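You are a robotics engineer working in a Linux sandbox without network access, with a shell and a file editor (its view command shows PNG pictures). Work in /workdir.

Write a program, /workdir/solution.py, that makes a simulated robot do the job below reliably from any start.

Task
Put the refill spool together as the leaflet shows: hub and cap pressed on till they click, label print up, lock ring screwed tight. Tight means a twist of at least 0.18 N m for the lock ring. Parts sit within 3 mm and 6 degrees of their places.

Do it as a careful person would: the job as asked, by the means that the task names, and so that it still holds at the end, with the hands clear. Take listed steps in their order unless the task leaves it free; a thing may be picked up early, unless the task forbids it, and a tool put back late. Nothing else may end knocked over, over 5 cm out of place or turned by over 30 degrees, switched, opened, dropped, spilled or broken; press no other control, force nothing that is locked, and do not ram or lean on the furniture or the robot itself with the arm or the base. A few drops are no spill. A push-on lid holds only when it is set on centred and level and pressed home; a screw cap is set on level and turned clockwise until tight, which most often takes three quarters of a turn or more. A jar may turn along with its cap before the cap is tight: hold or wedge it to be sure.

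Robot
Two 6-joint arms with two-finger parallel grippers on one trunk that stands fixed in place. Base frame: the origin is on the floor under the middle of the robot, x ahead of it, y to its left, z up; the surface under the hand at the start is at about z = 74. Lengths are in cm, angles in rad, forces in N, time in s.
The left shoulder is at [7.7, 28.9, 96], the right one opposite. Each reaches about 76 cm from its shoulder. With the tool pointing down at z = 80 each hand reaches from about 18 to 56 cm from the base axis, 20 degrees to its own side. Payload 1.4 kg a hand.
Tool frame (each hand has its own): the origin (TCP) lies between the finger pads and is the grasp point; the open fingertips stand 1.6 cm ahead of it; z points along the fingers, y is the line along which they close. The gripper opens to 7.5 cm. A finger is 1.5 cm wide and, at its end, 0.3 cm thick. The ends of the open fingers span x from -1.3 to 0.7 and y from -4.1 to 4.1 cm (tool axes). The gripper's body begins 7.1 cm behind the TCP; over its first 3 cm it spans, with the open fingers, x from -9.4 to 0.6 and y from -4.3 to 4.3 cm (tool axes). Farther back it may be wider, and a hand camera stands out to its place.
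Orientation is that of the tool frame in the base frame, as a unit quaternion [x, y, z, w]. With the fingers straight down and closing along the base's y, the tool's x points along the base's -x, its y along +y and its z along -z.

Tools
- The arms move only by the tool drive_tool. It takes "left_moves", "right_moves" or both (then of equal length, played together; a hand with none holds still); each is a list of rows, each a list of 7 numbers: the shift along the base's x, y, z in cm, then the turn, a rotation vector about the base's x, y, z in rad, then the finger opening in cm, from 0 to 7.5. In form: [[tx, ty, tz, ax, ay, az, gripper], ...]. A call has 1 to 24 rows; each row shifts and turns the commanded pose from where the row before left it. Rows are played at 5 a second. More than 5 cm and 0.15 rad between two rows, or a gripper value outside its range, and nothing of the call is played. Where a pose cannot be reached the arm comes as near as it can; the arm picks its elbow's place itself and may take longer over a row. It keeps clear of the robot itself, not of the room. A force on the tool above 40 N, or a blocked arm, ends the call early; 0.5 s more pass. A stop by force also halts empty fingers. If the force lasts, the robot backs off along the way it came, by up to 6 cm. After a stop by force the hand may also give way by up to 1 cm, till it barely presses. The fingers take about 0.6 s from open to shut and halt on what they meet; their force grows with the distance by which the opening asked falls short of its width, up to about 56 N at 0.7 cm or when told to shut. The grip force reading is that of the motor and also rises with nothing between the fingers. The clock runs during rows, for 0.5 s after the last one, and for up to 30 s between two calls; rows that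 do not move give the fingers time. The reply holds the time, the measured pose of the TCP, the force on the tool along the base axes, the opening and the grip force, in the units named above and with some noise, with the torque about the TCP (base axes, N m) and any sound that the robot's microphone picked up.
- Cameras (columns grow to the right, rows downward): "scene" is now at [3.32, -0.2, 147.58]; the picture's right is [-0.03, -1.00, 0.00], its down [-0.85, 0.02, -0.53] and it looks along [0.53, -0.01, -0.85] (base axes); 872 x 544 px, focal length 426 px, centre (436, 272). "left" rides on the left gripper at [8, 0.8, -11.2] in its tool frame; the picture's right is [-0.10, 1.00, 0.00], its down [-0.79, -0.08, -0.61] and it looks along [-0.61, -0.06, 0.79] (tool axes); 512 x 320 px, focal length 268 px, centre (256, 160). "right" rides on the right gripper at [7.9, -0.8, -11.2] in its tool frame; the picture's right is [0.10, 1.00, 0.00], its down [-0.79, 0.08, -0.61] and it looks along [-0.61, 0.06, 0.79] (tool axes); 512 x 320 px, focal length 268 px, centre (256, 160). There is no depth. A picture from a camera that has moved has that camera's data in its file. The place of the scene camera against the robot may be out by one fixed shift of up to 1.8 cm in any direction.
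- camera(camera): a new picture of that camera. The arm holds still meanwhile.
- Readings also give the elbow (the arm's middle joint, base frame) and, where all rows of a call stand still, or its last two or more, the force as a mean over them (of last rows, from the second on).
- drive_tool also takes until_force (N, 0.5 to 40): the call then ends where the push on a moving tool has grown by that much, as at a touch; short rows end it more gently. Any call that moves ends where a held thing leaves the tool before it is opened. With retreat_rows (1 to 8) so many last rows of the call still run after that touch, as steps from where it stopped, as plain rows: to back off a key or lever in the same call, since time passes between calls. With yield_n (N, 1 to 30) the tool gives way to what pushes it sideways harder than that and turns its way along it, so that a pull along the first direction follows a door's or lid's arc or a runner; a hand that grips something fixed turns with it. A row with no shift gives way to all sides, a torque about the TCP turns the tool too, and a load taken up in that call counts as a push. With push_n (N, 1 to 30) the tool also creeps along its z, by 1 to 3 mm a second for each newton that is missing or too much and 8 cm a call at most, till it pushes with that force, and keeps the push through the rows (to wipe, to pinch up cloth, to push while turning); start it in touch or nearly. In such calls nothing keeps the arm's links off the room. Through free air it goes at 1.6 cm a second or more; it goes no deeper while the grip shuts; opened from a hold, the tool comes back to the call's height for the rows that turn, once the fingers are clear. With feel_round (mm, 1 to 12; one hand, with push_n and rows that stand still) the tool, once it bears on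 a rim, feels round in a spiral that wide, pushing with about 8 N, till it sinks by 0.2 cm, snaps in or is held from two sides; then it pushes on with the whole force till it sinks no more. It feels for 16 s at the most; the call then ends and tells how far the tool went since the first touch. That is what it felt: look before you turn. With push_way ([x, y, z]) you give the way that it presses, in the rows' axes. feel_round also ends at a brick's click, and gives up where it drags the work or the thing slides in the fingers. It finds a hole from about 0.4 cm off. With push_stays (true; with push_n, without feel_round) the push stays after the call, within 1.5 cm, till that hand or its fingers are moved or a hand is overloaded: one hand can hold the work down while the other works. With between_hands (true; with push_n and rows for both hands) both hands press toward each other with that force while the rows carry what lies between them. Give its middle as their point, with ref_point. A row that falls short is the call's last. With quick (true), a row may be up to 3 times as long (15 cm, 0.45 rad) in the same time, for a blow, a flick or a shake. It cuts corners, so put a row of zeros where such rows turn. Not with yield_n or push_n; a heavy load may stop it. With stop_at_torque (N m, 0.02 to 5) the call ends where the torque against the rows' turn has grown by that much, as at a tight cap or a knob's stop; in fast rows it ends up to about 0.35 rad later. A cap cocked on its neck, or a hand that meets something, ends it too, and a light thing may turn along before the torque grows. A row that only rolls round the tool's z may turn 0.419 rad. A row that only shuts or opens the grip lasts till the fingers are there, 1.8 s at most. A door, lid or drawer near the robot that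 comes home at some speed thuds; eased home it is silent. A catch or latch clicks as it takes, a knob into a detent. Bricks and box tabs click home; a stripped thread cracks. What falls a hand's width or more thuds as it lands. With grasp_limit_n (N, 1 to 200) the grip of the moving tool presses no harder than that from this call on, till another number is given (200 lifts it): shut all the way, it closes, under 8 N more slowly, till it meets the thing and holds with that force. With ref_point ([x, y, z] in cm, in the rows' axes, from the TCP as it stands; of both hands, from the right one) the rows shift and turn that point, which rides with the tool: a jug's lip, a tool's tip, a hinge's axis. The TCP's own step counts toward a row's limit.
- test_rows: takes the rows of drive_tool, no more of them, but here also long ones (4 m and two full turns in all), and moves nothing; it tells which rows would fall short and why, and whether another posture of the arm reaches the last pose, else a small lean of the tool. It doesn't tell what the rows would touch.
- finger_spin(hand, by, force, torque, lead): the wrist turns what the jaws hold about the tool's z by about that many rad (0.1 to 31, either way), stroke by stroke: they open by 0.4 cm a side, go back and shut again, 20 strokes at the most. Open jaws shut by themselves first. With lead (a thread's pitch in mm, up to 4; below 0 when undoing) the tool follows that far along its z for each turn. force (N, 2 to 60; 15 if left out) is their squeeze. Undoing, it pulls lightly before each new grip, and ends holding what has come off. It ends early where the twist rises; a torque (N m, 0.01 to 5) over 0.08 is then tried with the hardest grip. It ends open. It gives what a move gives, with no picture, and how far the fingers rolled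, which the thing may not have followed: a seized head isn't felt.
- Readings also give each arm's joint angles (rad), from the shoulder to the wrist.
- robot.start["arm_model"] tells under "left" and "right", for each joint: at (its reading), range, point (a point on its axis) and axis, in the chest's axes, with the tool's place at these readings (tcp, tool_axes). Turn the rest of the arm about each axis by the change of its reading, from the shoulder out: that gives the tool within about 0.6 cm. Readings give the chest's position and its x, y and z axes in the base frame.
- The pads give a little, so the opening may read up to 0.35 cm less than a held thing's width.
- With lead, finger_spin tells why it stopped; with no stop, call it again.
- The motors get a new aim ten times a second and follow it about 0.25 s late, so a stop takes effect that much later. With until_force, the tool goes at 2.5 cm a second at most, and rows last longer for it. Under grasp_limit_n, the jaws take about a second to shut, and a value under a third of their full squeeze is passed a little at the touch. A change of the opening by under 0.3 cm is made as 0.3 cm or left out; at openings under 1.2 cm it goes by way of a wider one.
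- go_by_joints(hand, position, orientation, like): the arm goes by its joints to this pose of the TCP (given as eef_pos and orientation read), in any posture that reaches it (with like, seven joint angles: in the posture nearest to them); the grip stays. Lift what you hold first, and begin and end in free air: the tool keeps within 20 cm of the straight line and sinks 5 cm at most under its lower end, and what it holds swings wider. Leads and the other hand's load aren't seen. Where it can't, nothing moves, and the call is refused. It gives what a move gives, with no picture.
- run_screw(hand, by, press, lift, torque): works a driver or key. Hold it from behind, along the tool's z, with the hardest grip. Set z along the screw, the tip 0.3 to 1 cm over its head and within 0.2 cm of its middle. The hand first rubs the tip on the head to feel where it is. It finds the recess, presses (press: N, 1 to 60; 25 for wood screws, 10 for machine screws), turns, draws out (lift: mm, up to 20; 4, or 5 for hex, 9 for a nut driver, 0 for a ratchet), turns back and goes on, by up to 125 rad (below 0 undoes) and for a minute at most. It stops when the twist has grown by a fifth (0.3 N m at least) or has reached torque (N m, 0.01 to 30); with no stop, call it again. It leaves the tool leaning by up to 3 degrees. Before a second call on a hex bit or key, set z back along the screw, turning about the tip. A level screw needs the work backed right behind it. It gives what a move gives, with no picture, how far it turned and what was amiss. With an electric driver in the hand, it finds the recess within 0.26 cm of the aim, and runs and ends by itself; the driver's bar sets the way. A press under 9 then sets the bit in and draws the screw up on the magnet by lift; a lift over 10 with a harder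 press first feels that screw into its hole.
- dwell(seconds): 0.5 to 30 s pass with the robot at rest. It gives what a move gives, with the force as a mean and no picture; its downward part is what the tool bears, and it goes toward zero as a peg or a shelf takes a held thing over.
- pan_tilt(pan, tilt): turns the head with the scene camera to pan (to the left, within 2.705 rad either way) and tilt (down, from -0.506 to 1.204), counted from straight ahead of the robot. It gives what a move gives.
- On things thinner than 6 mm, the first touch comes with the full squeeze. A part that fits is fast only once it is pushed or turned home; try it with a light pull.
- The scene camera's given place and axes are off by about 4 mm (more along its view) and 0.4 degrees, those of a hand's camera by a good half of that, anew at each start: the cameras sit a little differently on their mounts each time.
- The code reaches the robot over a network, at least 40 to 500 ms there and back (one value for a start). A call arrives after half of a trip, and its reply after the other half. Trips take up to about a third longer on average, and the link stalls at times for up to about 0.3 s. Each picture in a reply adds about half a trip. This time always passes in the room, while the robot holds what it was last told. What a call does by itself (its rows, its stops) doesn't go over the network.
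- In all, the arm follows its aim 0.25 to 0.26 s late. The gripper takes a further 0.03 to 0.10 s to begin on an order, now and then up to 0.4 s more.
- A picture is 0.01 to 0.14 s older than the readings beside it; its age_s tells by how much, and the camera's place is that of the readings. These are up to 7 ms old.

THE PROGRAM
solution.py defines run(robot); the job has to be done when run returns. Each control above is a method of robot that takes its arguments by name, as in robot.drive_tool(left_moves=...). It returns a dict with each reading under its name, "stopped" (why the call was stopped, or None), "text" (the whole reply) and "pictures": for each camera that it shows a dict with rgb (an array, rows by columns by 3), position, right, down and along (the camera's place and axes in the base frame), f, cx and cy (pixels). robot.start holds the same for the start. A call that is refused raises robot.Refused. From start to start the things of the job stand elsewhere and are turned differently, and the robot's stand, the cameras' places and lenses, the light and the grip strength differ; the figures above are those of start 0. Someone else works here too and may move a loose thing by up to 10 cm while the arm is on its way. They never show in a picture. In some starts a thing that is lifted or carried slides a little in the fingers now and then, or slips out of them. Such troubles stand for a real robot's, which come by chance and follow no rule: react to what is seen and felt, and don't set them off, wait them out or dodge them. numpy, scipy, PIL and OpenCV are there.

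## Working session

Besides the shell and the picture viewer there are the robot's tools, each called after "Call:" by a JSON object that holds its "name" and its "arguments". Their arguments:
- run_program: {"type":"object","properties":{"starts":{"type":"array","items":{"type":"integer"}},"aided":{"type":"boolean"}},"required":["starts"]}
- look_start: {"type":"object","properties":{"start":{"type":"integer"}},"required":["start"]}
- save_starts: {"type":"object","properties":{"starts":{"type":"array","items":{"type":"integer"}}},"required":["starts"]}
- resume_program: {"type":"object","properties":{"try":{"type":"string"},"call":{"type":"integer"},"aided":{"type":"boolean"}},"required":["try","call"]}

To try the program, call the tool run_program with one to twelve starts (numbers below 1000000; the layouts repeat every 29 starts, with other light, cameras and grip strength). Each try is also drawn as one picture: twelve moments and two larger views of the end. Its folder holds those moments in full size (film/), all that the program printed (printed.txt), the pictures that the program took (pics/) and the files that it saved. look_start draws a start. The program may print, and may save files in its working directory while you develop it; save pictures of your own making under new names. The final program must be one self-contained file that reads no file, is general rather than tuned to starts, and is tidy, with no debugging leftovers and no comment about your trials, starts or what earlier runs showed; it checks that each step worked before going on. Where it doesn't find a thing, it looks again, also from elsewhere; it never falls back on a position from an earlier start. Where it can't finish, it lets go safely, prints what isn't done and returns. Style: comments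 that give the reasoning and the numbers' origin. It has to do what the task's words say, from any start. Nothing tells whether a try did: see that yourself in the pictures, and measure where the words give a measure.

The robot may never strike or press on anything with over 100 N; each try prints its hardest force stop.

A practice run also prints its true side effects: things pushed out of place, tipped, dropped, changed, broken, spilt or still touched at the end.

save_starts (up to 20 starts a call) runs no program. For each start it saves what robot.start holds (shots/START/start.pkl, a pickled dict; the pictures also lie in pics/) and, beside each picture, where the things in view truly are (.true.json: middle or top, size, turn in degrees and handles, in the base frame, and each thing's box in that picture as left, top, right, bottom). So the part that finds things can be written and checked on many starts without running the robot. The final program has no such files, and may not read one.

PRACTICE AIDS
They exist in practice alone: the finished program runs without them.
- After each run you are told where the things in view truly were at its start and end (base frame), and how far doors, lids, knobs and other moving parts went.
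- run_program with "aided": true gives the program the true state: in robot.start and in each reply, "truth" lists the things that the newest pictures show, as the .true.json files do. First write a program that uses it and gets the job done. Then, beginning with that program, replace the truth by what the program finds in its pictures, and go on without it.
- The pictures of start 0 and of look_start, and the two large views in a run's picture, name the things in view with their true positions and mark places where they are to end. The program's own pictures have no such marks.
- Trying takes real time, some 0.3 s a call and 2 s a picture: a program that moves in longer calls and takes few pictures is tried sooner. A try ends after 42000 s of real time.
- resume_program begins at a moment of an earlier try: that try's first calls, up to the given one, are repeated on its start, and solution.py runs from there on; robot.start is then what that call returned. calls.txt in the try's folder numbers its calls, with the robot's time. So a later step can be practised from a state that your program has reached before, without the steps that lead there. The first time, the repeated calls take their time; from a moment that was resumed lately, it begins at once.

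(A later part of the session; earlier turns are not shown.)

```bash
cd /workdir && grep -n "" runs/042_start58/debug.txt | sed -n '/DROP lock/,/STEP desicc/p' | cut -c1-150 | grep -v "neck\|ring lock\| state\|spot upper\| shut" | head -75;  grep -n "" runs/042_start65/debug.txt | sed -n '/DROP desicc/,/STEP cap/p' | cut -c1-150 | grep -v "neck\|ring lock\|spot upper\| shut" | head -70
```

```text
159:456 r DROP lock r true [36.4 -6.7 73.9] t69 0.63
160:456 r SETBACK test drop
162:463 r survey lock r true [36.4 -6.7 73.9] t69 s0.72 [35.3  -6.22 80.96] lean[-23.4   49.85]
163:466 l spot lock r true [36.4 -6.7 73.9] t69 s0.79 [36.53 -7.25 77.59] lean[-8.65 27.04]
164:469 l spot lock r true [36.4 -6.7 73.9] t69 s0.71 [36.43 -7.48 77.82] lean[-9.13 27.18]
165:472 l spot lock r true [36.4 -6.7 73.9] t69 s0.61 [ 40.49 -10.41  77.08] lean[-23.9   20.45]
166:478 r spot lock r true [36.4 -6.7 73.9] t69 s0.92 [36.3  -7.55 76.84] lean[-16.51  50.45]
167:484 l spot lock r true [36.4 -6.7 73.9] t69 s0.66 [36.65 -7.71 77.02] lean[-18.1   50.22]
168:486 l spot lock r true [36.4 -6.7 73.9] t69 s0.64 [39.83 -9.53 76.75] lean[-28.22  25.13]
169:490 l spot lock r true [36.4 -6.7 73.9] t69 s0.60 [36.29 -6.94 77.29] lean[-20.74  53.23]
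170:490 l SETBACK the lock ring cannot be taken where it lies
172:498 l survey lock r true [36.4 -6.7 73.9] t69 s0.70 [35.3  -6.22 80.92] lean[-23.01  50.12]
173:501 l spot lock r true [36.4 -6.7 73.9] t69 s0.71 [36.51 -7.28 77.67] lean[-7.07 26.13]
174:504 l spot lock r true [36.4 -6.7 73.9] t69 s0.75 [36.65 -7.23 77.77] lean[-15.54  24.38]
175:507 l spot lock r true [36.4 -6.7 73.9] t69 s0.62 [35.61 -9.42 78.54] lean[-7.97 30.21]
176:511 l spot lock r true [36.4 -6.7 73.9] t69 s0.71 [36.25 -7.4  77.81] lean[-9.04 28.97]
177:514 l spot lock r true [36.4 -6.7 73.9] t69 s0.71 [ 34.8  -11.48  77.77] lean[ 0.67 29.52]
178:518 l spot lock r true [36.4 -6.7 73.9] t69 s0.74 [36.43 -7.38 77.21] lean[-19.26  52.47]
179:522 l spot lock r true [36.4 -6.7 73.9] t69 s0.75 [36.57 -7.22 77.72] lean[-8.68 22.69]
180:522 l SETBACK the lock ring cannot be taken where it lies
182:529 l survey lock r true [36.4 -6.7 73.9] t69 s0.73 [36.05 -6.75 78.93] lean[-19.9   50.14]
183:532 l spot lock r true [36.4 -6.7 73.9] t69 s0.75 [36.62 -7.29 77.73] lean[-8.83 24.87]
184:536 l spot lock r true [36.4 -6.7 73.9] t69 s0.70 [36.41 -7.44 77.73] lean[-9.06 25.  ]
185:541 l spot lock r true [36.4 -6.7 73.9] t69 s0.63 [ 36.07 -12.14  77.17] lean[-0.75 30.34]
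186:545 l spot lock r true [36.4 -6.7 73.9] t69 s0.70 [36.28 -7.41 77.29] lean[-18.68  52.76]
187:550 l spot lock r true [36.4 -6.7 73.9] t69 s0.69 [36.55 -7.17 77.71] lean[-8.63 21.21]
188:555 l spot lock r true [36.4 -6.7 73.9] t69 s0.71 [36.53 -7.38 77.75] lean[-9.02 25.21]
189:561 l spot lock r true [36.4 -6.7 73.9] t69 s0.58 [ 34.99 -11.64  77.58] lean[ 0.84 29.68]
190:561 l SETBACK the lock ring cannot be taken where it lies
192:569 l survey lock r true [36.4 -6.7 73.9] t69 s0.70 [34.94 -6.4  80.97] lean[-22.35  50.44]
193:572 l spot lock r true [36.4 -6.7 73.9] t69 s0.72 [36.44 -7.16 77.72] lean[-7.32 25.3 ]
194:575 l spot lock r true [36.4 -6.7 73.9] t69 s0.73 [36.35 -7.41 77.82] lean[-8.09 24.94]
195:577 l spot lock r true [36.4 -6.7 73.9] t69 s0.67 [ 35.89 -11.2   77.71] lean[-1.55 30.58]
196:581 l spot lock r true [36.4 -6.7 73.9] t69 s0.66 [36.3  -7.22 77.21] lean[-19.82  53.2 ]
197:585 l spot lock r true [36.4 -6.7 73.9] t69 s0.64 [36.59 -7.26 77.27] lean[-18.28  51.31]
198:589 l spot lock r true [36.4 -6.7 73.9] t69 s0.60 [ 35.97 -12.13  77.02] lean[-2.41 30.75]
199:593 l spot lock r true [36.4 -6.7 73.9] t69 s0.71 [36.49 -7.62 77.2 ] lean[-18.52  50.84]
200:593 l SETBACK the lock ring cannot be taken where it lies
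202:601 l survey lock r true [36.4 -6.7 73.9] t69 s0.72 [36.06 -6.76 78.92] lean[-20.12  50.03]
203:604 l spot lock r true [36.4 -6.7 73.9] t69 s0.76 [36.57 -7.28 77.76] lean[-8.44 24.42]
204:608 l spot lock r true [36.4 -6.7 73.9] t69 s0.70 [36.4  -7.53 77.65] lean[-8.3  24.68]
205:612 l spot lock r true [36.4 -6.7 73.9] t69 s0.59 [ 36.93 -13.49  77.09] lean[-1.33 27.84]
206:617 l spot lock r true [36.4 -6.7 73.9] t69 s0.66 [36.32 -7.09 77.1 ] lean[-17.78  35.09]
207:622 l spot lock r true [36.4 -6.7 73.9] t69 s0.72 [36.64 -7.42 77.31] lean[-11.04  30.12]
208:625 l spot lock r true [36.4 -6.7 73.9] t69 s0.64 [36.36 -7.35 77.74] lean[-12.07  29.09]
209:628 l grasp [-1.16  0.21 -1.  ]
212:639 l load lock r true [36.2 -6.5 76.2] t70 s0.60 [36.52 -7.61 79.22] lean[-17.29  37.02] [-0.31  0.02  1.27]
213:639 l aside -2.17 False
214:643 l load lock r true [33.1 20.6 77.6] t115 s0.89 [33.18 20.68 78.71] lean[-30.14  41.81] [-0.05 -0.06 -0.32]
215:653 l spot lock r true [35.1 18.3 74. ] t180 s0.97 [34.82 18.89 73.18] lean[ 0.13 -0.03]
216:657 l spot lock r true [35.1 18.3 74. ] t180 s0.95 [35.64 18.77 73.27] lean[-0.05 -0.11]
217:660 l spot lock r true [35.1 18.3 74. ] t180 s0.95 [35.57 18.72 73.36] lean[0.18 0.05]
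218:663 l grasp [-0.4  0.  -1. ]
221:669 l load lock r true [35.4 18.3 76.3] t180 s0.93 [35.78 18.66 75.73] lean[-0.85  0.01] [-0.03 -0.    0.07]
222:673 l load lock r true [33.9  1.5 83. ] t179 s0.83 [33.6   1.42 82.74] lean[ 0.7  -1.53] [ 0.14  0.01 -0.17]
225:675 l load lock r true [33.   1.3 81.2] t179 s0.90 [32.9   0.96 80.79] lean[-0.5  -0.06] [-0.08 -0.    0.08]
228:681 l load lock r true [33.1  0.9 80.6] t180 s0.90 [32.98  0.79 80.2 ] lean[-0.54 -0.26] [ 0.02  0.   -0.03]
231:684 l aim lock r believed [-0.01 -0.07  1.67] true [-0.1 -0.2  1.7] err 0.16 lean [-0.27  0.06] t180
236:697 l inspect lock r true [33.3  1.1 78.8] t180 s0.88 [33.1   0.95 79.2 ] lean[-0.98  3.61] [-0.03  0.02 -0.28]
244:719 l load lock r true [33.3  1.  81.2] t180 s0.88 [33.07  0.94 81.05] lean[ 0.3 -0.3] [-0.    0.01  0.07]
245:723 l load lock r true [44.7 12.5 77.1] t179 s0.93 [45.12 12.89 76.6 ] lean[-0.39  0.52] [-0.07 -0.01  0.15]
246:735 l spot lock r true [44.7 12.6 74. ] t180 s0.96 [45.08 13.1  73.52] lean[-0.05  0.09]
247:739 l spot lock r true [44.7 12.6 74. ] t180 s0.92 [45.14 12.83 75.06] lean[-0.55 -0.28]
248:743 l spot lock r true [44.7 12.6 74. ] t180 s0.91 [45.26 13.2  75.32] lean[-0.31  0.76]
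249:745 l grasp [-1.93  0.7  -1.  ]
252:756 l load lock r true [44.8 12.7 76.1] t179 s0.95 [45.22 13.21 77.5 ] lean[-1.26  0.66] [ 0.02 -0.02  0.11]
253:756 l aside -2.43 False
254:760 l load lock r true [33.2 20.2 76.9] t104 s0.91 [33.37 20.28 79.46] lean[-34.95  43.51] [ 0.08 -0.01  0.17]
255:773 l spot lock r true [33.2 20.1 73. ] t104 s0.96 [31.3  22.42 74.16] lean[-0.02  0.07]
256:777 l spot lock r true [33.2 20.1 73. ] t104 s0.93 [31.99 22.33 74.99] lean[-0.23  0.68]
257:781 l spot lock r true [33.2 20.1 73. ] t104 s0.93 [31.71 21.95 74.95] lean[0.27 0.07]
258:786 l grasp [ 0.92  0.7  -1.  ]
261:796 l load lock r true [32.1 21.4 76.5] t180 s0.88 [32.25 21.62 77.53] lean[-0.07  0.22] [ 0.01 -0.01  0.07]
262:796 l aside -2.43 False
263:800 l load lock r true [33.2 20.  76.8] t104 s0.93 [33.38 20.09 79.56] lean[-34.9   43.73] [-0.01 -0.01  0.1 ]
222:635 l DROP desicc true [42.5 16.9 73.8] t90 0.71
223:635 l SETBACK test drop
225:641 l survey desicc true [42.5 16.9 73.8] t90 s0.77 [44.23 16.86 74.25] lean[-23.19  14.71]
226:644 l spot desicc true [42.5 16.9 73.8] t90 s0.82 [44.4  19.51 75.47] lean[-15.23 -55.23]
227:648 l spot desicc true [42.5 16.9 73.8] t90 s0.91 [44.24 19.65 75.76] lean[-15.07 -55.09]
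228:651 l spot desicc true [42.5 16.9 73.8] t90 s0.83 [44.23 19.73 75.68] lean[-14.55 -55.36]
229:653 l grasp [ 1.22  0.28 -1.  ]
230:658 l state [-0.05  0.05 -0.08] p[43.23 16.16 76.31] F[-0.9  0.2  0.5] Tz -0.01 op 5.1 gf 0.1 
232:662 l load desicc true [42.6 16.9 75.9] t90 s0.95 [44.22 19.66 77.88] lean[-14.04 -55.5 ] [-0.01  0.    0.05]
233:662 l aside -1.33 False
234:666 l load desicc true [31.9 26.5 75.8] t93 s0.86 [34.78 28.98 77.23] lean[-36.66 -43.98] [-0.12 -0.11  0.44]
235:676 l spot desicc true [31.5 26.8 73.9] t90 s0.91 [34.04 29.07 75.7 ] lean[-34.77 -45.49]
236:680 l spot desicc true [31.5 26.8 73.9] t90 s0.88 [34.15 29.18 75.64] lean[-34.85 -45.23]
237:683 l spot desicc true [31.5 26.8 73.9] t90 s0.85 [34.12 29.04 75.58] lean[-35.1  -45.23]
238:685 l grasp [ 0.96  0.56 -1.  ]
239:691 l state [ 0.1  -0.02 -0.05] p[31.79 25.88 76.16] F[-1.1  0.4  0.4] Tz 0.01 op 5.1 gf 0.0 
241:695 l load desicc true [31.8 26.7 76.3] t90 s0.86 [34.45 29.07 78.11] lean[-34.68 -45.57] [-0.05 -0.02  0.13]
242:695 l aside -1.05 False
243:699 l load desicc true [31.9 26.6 76. ] t92 s0.87 [34.6  28.97 77.77] lean[-35.13 -45.26] [-0.01 -0.01  0.04]
244:709 l spot desicc true [31.9 26.8 73.7] t90 s0.88 [34.63 29.16 75.52] lean[-35.19 -45.06]
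245:713 l spot desicc true [31.9 26.8 73.7] t90 s0.89 [34.46 29.26 75.64] lean[-34.65 -45.54]
246:716 l spot desicc true [31.9 26.8 73.7] t90 s0.86 [34.54 29.26 75.51] lean[-34.58 -45.59]
247:720 l grasp [ 0.96  0.49 -1.  ]
248:725 l state [ 0.31 -0.08  0.13] p[32.48 26.05 76.25] F[-0.3 -0.6  0.7] Tz -0.03 op 5.16 gf 0.0 
250:729 l load desicc true [32.  26.7 76.2] t90 s0.84 [34.71 29.03 78.03] lean[-34.05 -46.  ] [ 0.08 -0.    0.02]
251:729 l aside -1.13 False
252:733 l load desicc true [31.7 26.5 76. ] t93 s0.86 [34.4  28.86 77.77] lean[-35.61 -44.88] [ 0.02 -0.01  0.01]
253:743 l spot desicc true [32.2 26.5 73.7] t90 s0.88 [34.72 28.77 75.58] lean[-34.7  -45.55]
254:747 l spot desicc true [32.2 26.5 73.7] t90 s0.90 [34.83 28.91 75.57] lean[-34.99 -45.1 ]
255:750 l spot desicc true [32.2 26.5 73.7] t90 s0.86 [34.87 28.84 75.48] lean[-34.82 -45.43]
256:752 l grasp [ 0.95  0.56 -1.  ]
257:757 l state [ 0.11 -0.1  -0.09] p[32.57 25.59 76.  ] F[-1.6  1.7  1. ] Tz -0.03 op 5.16 gf 0.1 
259:761 l load desicc true [32.4 26.4 76.3] t90 s0.89 [35.08 28.82 78.09] lean[-33.65 -46.3 ] [-0.02  0.02  0.03]
260:761 l aside -1.06 False
261:765 l load desicc true [31.6 26.5 76. ] t93 s0.80 [34.25 28.9  77.77] lean[-34.62 -45.65] [ 0.01  0.01 -0.01]
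262:775 l spot desicc true [31.9 26.7 73.7] t90 s0.87 [34.56 28.92 75.54] lean[-34.99 -45.35]
263:775 l SETBACK there is no good hold on the desiccant cartridge
265:782 l survey desicc true [31.9 26.7 73.7] t90 s0.76 [31.49 25.48 74.89] lean[23.24 23.18]
266:785 l spot desicc true [31.9 26.7 73.7] t90 s0.86 [34.44 28.81 75.67] lean[-34.67 -45.59]
267:789 l spot desicc true [31.9 26.7 73.7] t90 s0.86 [34.66 29.2  75.56] lean[-35.06 -44.9 ]
268:792 l spot desicc true [31.9 26.7 73.7] t90 s0.86 [34.55 28.93 75.51] lean[-34.82 -45.46]
269:794 l grasp [ 0.95  0.56 -1.  ]
270:800 l state [ 0.01 -0.03 -0.03] p[32.15 25.74 76.12] F[-0.5  0.1  0.6] Tz -0.04 op 5.1 gf 0.2 
272:804 l load desicc true [32.  26.7 76.3] t90 s0.84 [34.61 28.98 78.15] lean[-34.14 -45.98] [-0.02 -0.01  0.06]
273:804 l aside -1.05 False
274:808 l load desicc true [47.9 21.1 76.5] t92 s0.87 [51.71 21.15 78.17] lean[-56.74   7.96] [-0.02 -0.01  0.03]
275:821 l spot desicc true [48.4 21.2 73.9] t90 s0.86 [52.16 21.11 75.41] lean[-56.7    8.24]
276:825 l spot desicc true [48.4 21.2 73.9] t90 s0.93 [52.02 21.06 75.54] lean[-56.66   8.37]
277:831 l spot desicc true [48.4 21.2 73.9] t90 s0.88 [52.54 21.23 75.22] lean[-56.79   7.24]
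278:834 l grasp [ 0.05  0.7  -1.  ]
279:840 l state [0.08 0.09 0.03] p[48.58 21.83 75.8 ] F[-1.6 -0.1  2.2] Tz 0.0 op 5.1 gf 0.0 
281:844 l aside -0.9 False
282:864 l spot desicc true [48.3 21.8 74. ] t180 s0.85 [49.35 21.93 74.04] lean[-0.02  0.01]
283:869 l spot desicc true [48.3 21.8 74. ] t180 s0.90 [49.48 22.04 74.16] lean[ 0.25 -0.54]
284:872 l spot desicc true [48.3 21.8 74. ] t180 s0.93 [49.43 21.98 74.15] lean[ 0.12 -0.51]
285:874 l grasp [-1.44  0.   -1.  ]
286:877 l state [-0.16  0.03 -0.26] p[49.27 22.01 78.99] F[-3.5  1.   0.3] Tz -0.02 op 5.16 gf 0.1 
288:881 l load desicc true [47.9 21.8 75.9] t178 s0.95 [48.97 22.04 76.29] lean[ 2.17 -0.91] [ 0.08 -0.01  0.12]
289:885 l load desicc true [32.5  8.2 82.4] t180 s0.85 [33.73  8.62 82.76] lean[ 0.41 -0.72] [0.03 0.01 0.11]
292:887 l load desicc true [32.6  8.  81.9] t179 s0.84 [33.8   8.32 82.34] lean[-0.05 -0.01] [0.03 0.01 0.01]
295:891 l load desicc true [32.3  8.1 80.9] t180 s0.85 [33.52  8.53 81.37] lean[ 0.89 -0.08] [ 0.02 -0.01 -0.04]
298:901 l aim desicc believed [ 0.07 -0.05  5.95] true [ 0.1 -0.1  6. ] err 0.06 lean [ 0.71 -0.58] t180
299:908 l state -0.06 p[33.78  8.54 81.98] F[-2.5  1.   0.7] Tz 0.04 op 2.79 gf 17.0 
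301:914 l SETBACK the desiccant cartridge has not come to sit on its place
303:920 l survey desicc true [31.3  9.6 74.4] t180 s0.70 [31.48  9.34 78.58] lean[-0.05 -0.08]
306:923 l cover 1.0
307:934 l state 0.01 p[32.58  9.9  81.21] F[ 0.4  0.3 -0.8] Tz -0.01 op 0.03 gf 0.0 
308:SNAP 935
309:935 l STEP cap true [ 49.5 -30.9  74. ] t0
```

```bash
cd /workdir && ls && wc -l src/*
```

```text
__pycache__
dev
pics
runs
shots
solution.py
src
start0
   10 src/00_head.py
   92 src/10_geom.py
  139 src/20_parts.py
  352 src/30_vision.py
  315 src/40_arm.py
  603 src/50_job.py
  465 src/60_steps.py
 1976 total
```

```bash
cd /workdir && cat src/00_head.py src/10_geom.py src/20_parts.py
```

```text
"""Puts the refill spool together in the leaflet's order: lower flange, hub,
refill, upper flange, label ring, lock ring, desiccant cartridge, cap.

The scene camera tells roughly where the parts are. As the arms' readings are
millimetres and degrees off, every grasp and every fit is aimed by a hand
camera, which sees the load and the spool in one picture. Each step is checked
(by sight, by the click, by touch or by the twist) and tried again if need be.

Lengths are in cm, angles in rad and forces in N, in the robot's base frame.
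"""
import re
from collections import namedtuple
from contextlib import suppress
from functools import partial
from itertools import product

import cv2
import numpy as np
from scipy.spatial.transform import Rotation

UP = np.array([0., 0., 1.])
TABLE = 74.         # the height of its top


def unit(v):
    v = np.asarray(v, float)
    return v / np.maximum(np.linalg.norm(v, axis=-1, keepdims=True), 1e-9)


def turn(rotvec):
    return Rotation.from_rotvec(np.array(rotvec, float)).as_matrix()


def rotvec(R):
    return Rotation.from_matrix(R).as_rotvec()


def swing(a, b):
    """The smallest rotation that takes direction a to direction b."""
    a, b = unit(a), unit(b)
    axis = np.cross(a, b)
    return turn(unit(axis) * np.arctan2(np.linalg.norm(axis), a @ b))


def angle(a, b):
    return float(np.arccos(np.clip(unit(a) @ unit(b), -1, 1)))


def wrap(a, period=2 * np.pi):
    return (a + period / 2) % period - period / 2


def heading(a):
    return np.array([np.cos(a), np.sin(a), 0.])


class Pose:
    """A rigid placement; A @ B chains two of them, A(points) places points."""

    def __init__(self, p=(0, 0, 0), R=None):
        self.p = np.array(p, float)
        self.R = np.eye(3) if R is None else np.array(R, float)

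    def __matmul__(self, other):
        return Pose(self(other.p), self.R @ other.R)

    def __call__(self, points):
        return np.asarray(points, float) @ self.R.T + self.p

    @property
    def inv(self):
        return Pose(-self.p @ self.R, self.R.T)

    @property
    def axis(self):
        return self.R[:, 2]

    @property
    def spin(self):
        return float(np.arctan2(self.R[1, 0], self.R[0, 0]))

    def moved(self, shift):
        return Pose(self.p + shift, self.R)

    def raised(self, height):
        return self.moved(self.axis * height)

    def spun(self, a):
        return Pose(self.p, self.R @ turn(UP * a))


def between(a, b, share):
    return Pose(a.p + share * (b.p - a.p), turn(share * rotvec(b.R @ a.R.T)) @ a.R)


def polar(r, a, z):
    r, a, z = np.broadcast_arrays(r, a, z)
    return np.stack([r * np.cos(a), r * np.sin(a), z], -1).astype(float)


def dot(a, b):
    return (a * b).sum(-1)


# ---------------------------------------------------------------------------
# The parts. All are round: each is its half section, (radius, height) in cm,
# measured from close pictures of the hand cameras.
# ---------------------------------------------------------------------------

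# A flange has six windows, one every 60 degrees: radius, half angle (rad).
WINDOW = np.array([(4.0, .27), (4.35, .384), (5.4, .384), (5.8, .302)])
SECTOR = np.pi / 3


def in_window(points):
    r = np.hypot(points[..., 0], points[..., 1])
    a = abs(wrap(np.arctan2(points[..., 1], points[..., 0]), SECTOR))
    return a < np.interp(r, *WINDOW.T, left=-1, right=-1)


class Part:
    """A solid of revolution; its frame is at the middle of its underside."""

    def __init__(self, name, colour, section, creases=(), windows=False):
        self.name, self.colour = name, colour
        self.section = np.array(section, float)     # counter-clockwise
        self.creases = creases    # corners that also show by their shading
        self.windows = windows
        self.radius, self.height = self.section.max(0)
        self.faces = list(zip(self.section, np.roll(self.section, -1, 0)))
        self.normals = np.array([unit([b[1] - a[1], a[0] - b[0]])
                                 for a, b in self.faces])

    def extent(self, pose):
        """The heights of its lowest and its highest point."""
        sin, cos = np.hypot(*pose.axis[:2]), pose.axis[2]
        z = pose.p[2] + self.section @ [[-sin, sin], [cos, cos]]
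        return z.min(), z.max()

    def hides(self, points, eye):
        """Which points have this solid between them and the eye."""
        d = eye - points
        first = .06 / np.linalg.norm(d, axis=1)
        hit = np.zeros(len(points), bool)
        for (r0, z0), (r1, z1) in self.faces:
            if z0 == z1:
                t = (z0 - points[:, 2]) / np.where(d[:, 2] == 0, 1e-9, d[:, 2])
                q = points + t[:, None] * d
                r = np.hypot(q[:, 0], q[:, 1])
                on = (t > first) & (t < 1) & ((r - r0) * (r - r1) <= 0)
                hit |= on & ~in_window(q) if self.windows else on
            elif r0 or r1:
                slope = (r1 - r0) / (z1 - z0)
                r, dr = r0 + slope * (points[:, 2] - z0), slope * d[:, 2]
                a = dot(d[:, :2], d[:, :2]) - dr ** 2 + 1e-9
                b = dot(points[:, :2], d[:, :2]) - r * dr
                disc = b ** 2 - a * (dot(points[:, :2], points[:, :2]) - r ** 2)
                for sign in (-1, 1):
                    t = (sign * np.sqrt(abs(disc)) - b) / a
                    z = points[:, 2] + t * d[:, 2]
                    hit |= ((disc > 0) & (t > first) & (t < 1)
                            & ((z - z0) * (z - z1) <= 0))
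        return hit

    def edges(self, eye, windows=True):
        """Points of the edges seen from the eye: place, tangent, outward."""
        found = []
        for k, (r, z) in enumerate(self.section):
            n0, n1 = self.normals[k - 1], self.normals[k]
            if r == 0 or n0[0] * n1[1] - n0[1] * n1[0] < -.01:
                continue
            a = np.linspace(0, 2 * np.pi, int(np.clip(20 * r, 56, 120)), endpoint=False)
            at, n0, n1 = polar(r, a, z), polar(n0[0], a, n0[1]), polar(n1[0], a, n1[1])
            front0, front1 = dot(eye - at, n0) > 0, dot(eye - at, n1) > 0
            keep = (front0 != front1) | (front0 & (k in self.creases))
            found.append((at[keep], polar(1, a + np.pi / 2, 0)[keep], unit(n0 + n1)[keep]))
        far, bearing = np.hypot(eye[0], eye[1]), np.arctan2(eye[1], eye[0])
        for (r0, z0), (r1, z1) in self.faces:
            if r0 == r1 and z1 - z0 > .5 and far > 1.05 * r0:
                z = np.arange(z0 + .1, z1 - .05, .2)
                for a in bearing + np.array([-1, 1]) * np.arccos(r0 / far):
                    found.append((polar(r0, a, z), np.tile(UP, (len(z), 1)), polar(1, a, 0 * z)))
        if self.windows and windows:
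            found += self.window_edges(eye)
        at, along, out = (np.concatenate(x) for x in zip(*found))
        seen = ~self.hides(at + .03 * out, eye)
        return at[seen], along[seen], out[seen]

    @staticmethod
    def window_edges(eye):
        """A wall that faces the eye ends at the plate's underside."""
        corners = np.r_[WINDOW * [1, -1], WINDOW[::-1]]
        found = []
        for a, b in zip(corners, np.roll(corners, -1, 0)):
            n = int(np.linalg.norm(polar(*a, 0) - polar(*b, 0)) / .35)
            q = a + (np.arange(n)[:, None] + .5) / n * (b - a)
            q = np.concatenate([q + [0, k * SECTOR] for k in range(6)])
            at = polar(*q.T, 0)
            along = unit(polar(*(q + .01 * (b - a)).T, 0) - at)
            out = np.cross(UP, along)
            front = dot(eye - at, out) > 0
            at[:, 2] = np.where(front, 0, PLATE)
            found.append((at, along, unit(out + np.where(front, -1, 1)[:, None] * UP)))
        return found

    def surface(self, eye):
        """Points spread over the faces seen from the eye."""
        a = np.arange(10) * np.pi / 5
        found = []
        for (p0, p1), n in zip(self.faces, self.normals):
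            count = int(np.ceil(np.linalg.norm(p1 - p0) / 1.5 - .17))
            for k in range(count):
                r, z = p0 + (p1 - p0) * (k + .5) / count
                if not (self.windows and WINDOW[0, 0] - .3 < r < WINDOW[-1, 0] + .3):
                    at, out = polar(r, a + k, z), polar(n[0], a + k, n[1])
                    found.append((at + .02 * out)[dot(unit(eye - at), out) > .15])
        at = np.concatenate(found)
        return at[~self.hides(at, eye)]


PLATE = .4                  # thickness of a flange
LOWER = Part("lower flange", "dark", [
    (0, 0), (7, 0), (7, PLATE), (1.92, PLATE), (1.92, 1.02), (1.72, 1.2),
    (1.6, 1.2), (1.6, PLATE), (0, PLATE)], windows=True)
HUB = Part("hub", "grey", [
    (2.0, 0), (2.5, 0), (2.5, 3.42), (2.3, 3.6), (1.97, 3.6), (1.97, 5.48), (1.82, 5.6),
    (1.54, 5.6), (1.54, .85), (2.0, .85)], creases=(7,))
REFILL = Part("refill", "orange", [
    (2.58, 0), (6.0, 0), (6.2, .2), (6.2, 3.38), (6.0, 3.6), (2.89, 3.6), (2.58, 3.6)],
    creases=(5, 6))
UPPER = Part("upper flange", "dark", [
    (2.1, 0), (7, 0), (7, PLATE), (2.1, PLATE)], windows=True)
LABEL = Part("label ring", "white", [(2.09, 0), (4.2, 0), (4.2, .2), (2.09, .2)])
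RING = Part("lock ring", "blue", [
    (2.2, 0), (2.75, 0), (2.75, 1.4), (2.07, 1.4), (2.07, .13)], creases=(2, 3))
CARTRIDGE = Part("desiccant cartridge", "yellow", [
    (0, 0), (1.31, 0), (1.46, .15), (1.46, 4.65), (1.31, 4.8), (0, 4.8)])
CAP = Part("cap", "red", [
    (0, 0), (1.36, 0), (1.53, .17), (1.53, .58), (1.88, .58), (1.88, 1.59), (1.69, 1.8), (0, 1.8)],
    creases=(1, 4, 5, 6))
PARTS = (LOWER, HUB, REFILL, UPPER, LABEL, RING, CARTRIDGE, CAP)   # the leaflet's order
```

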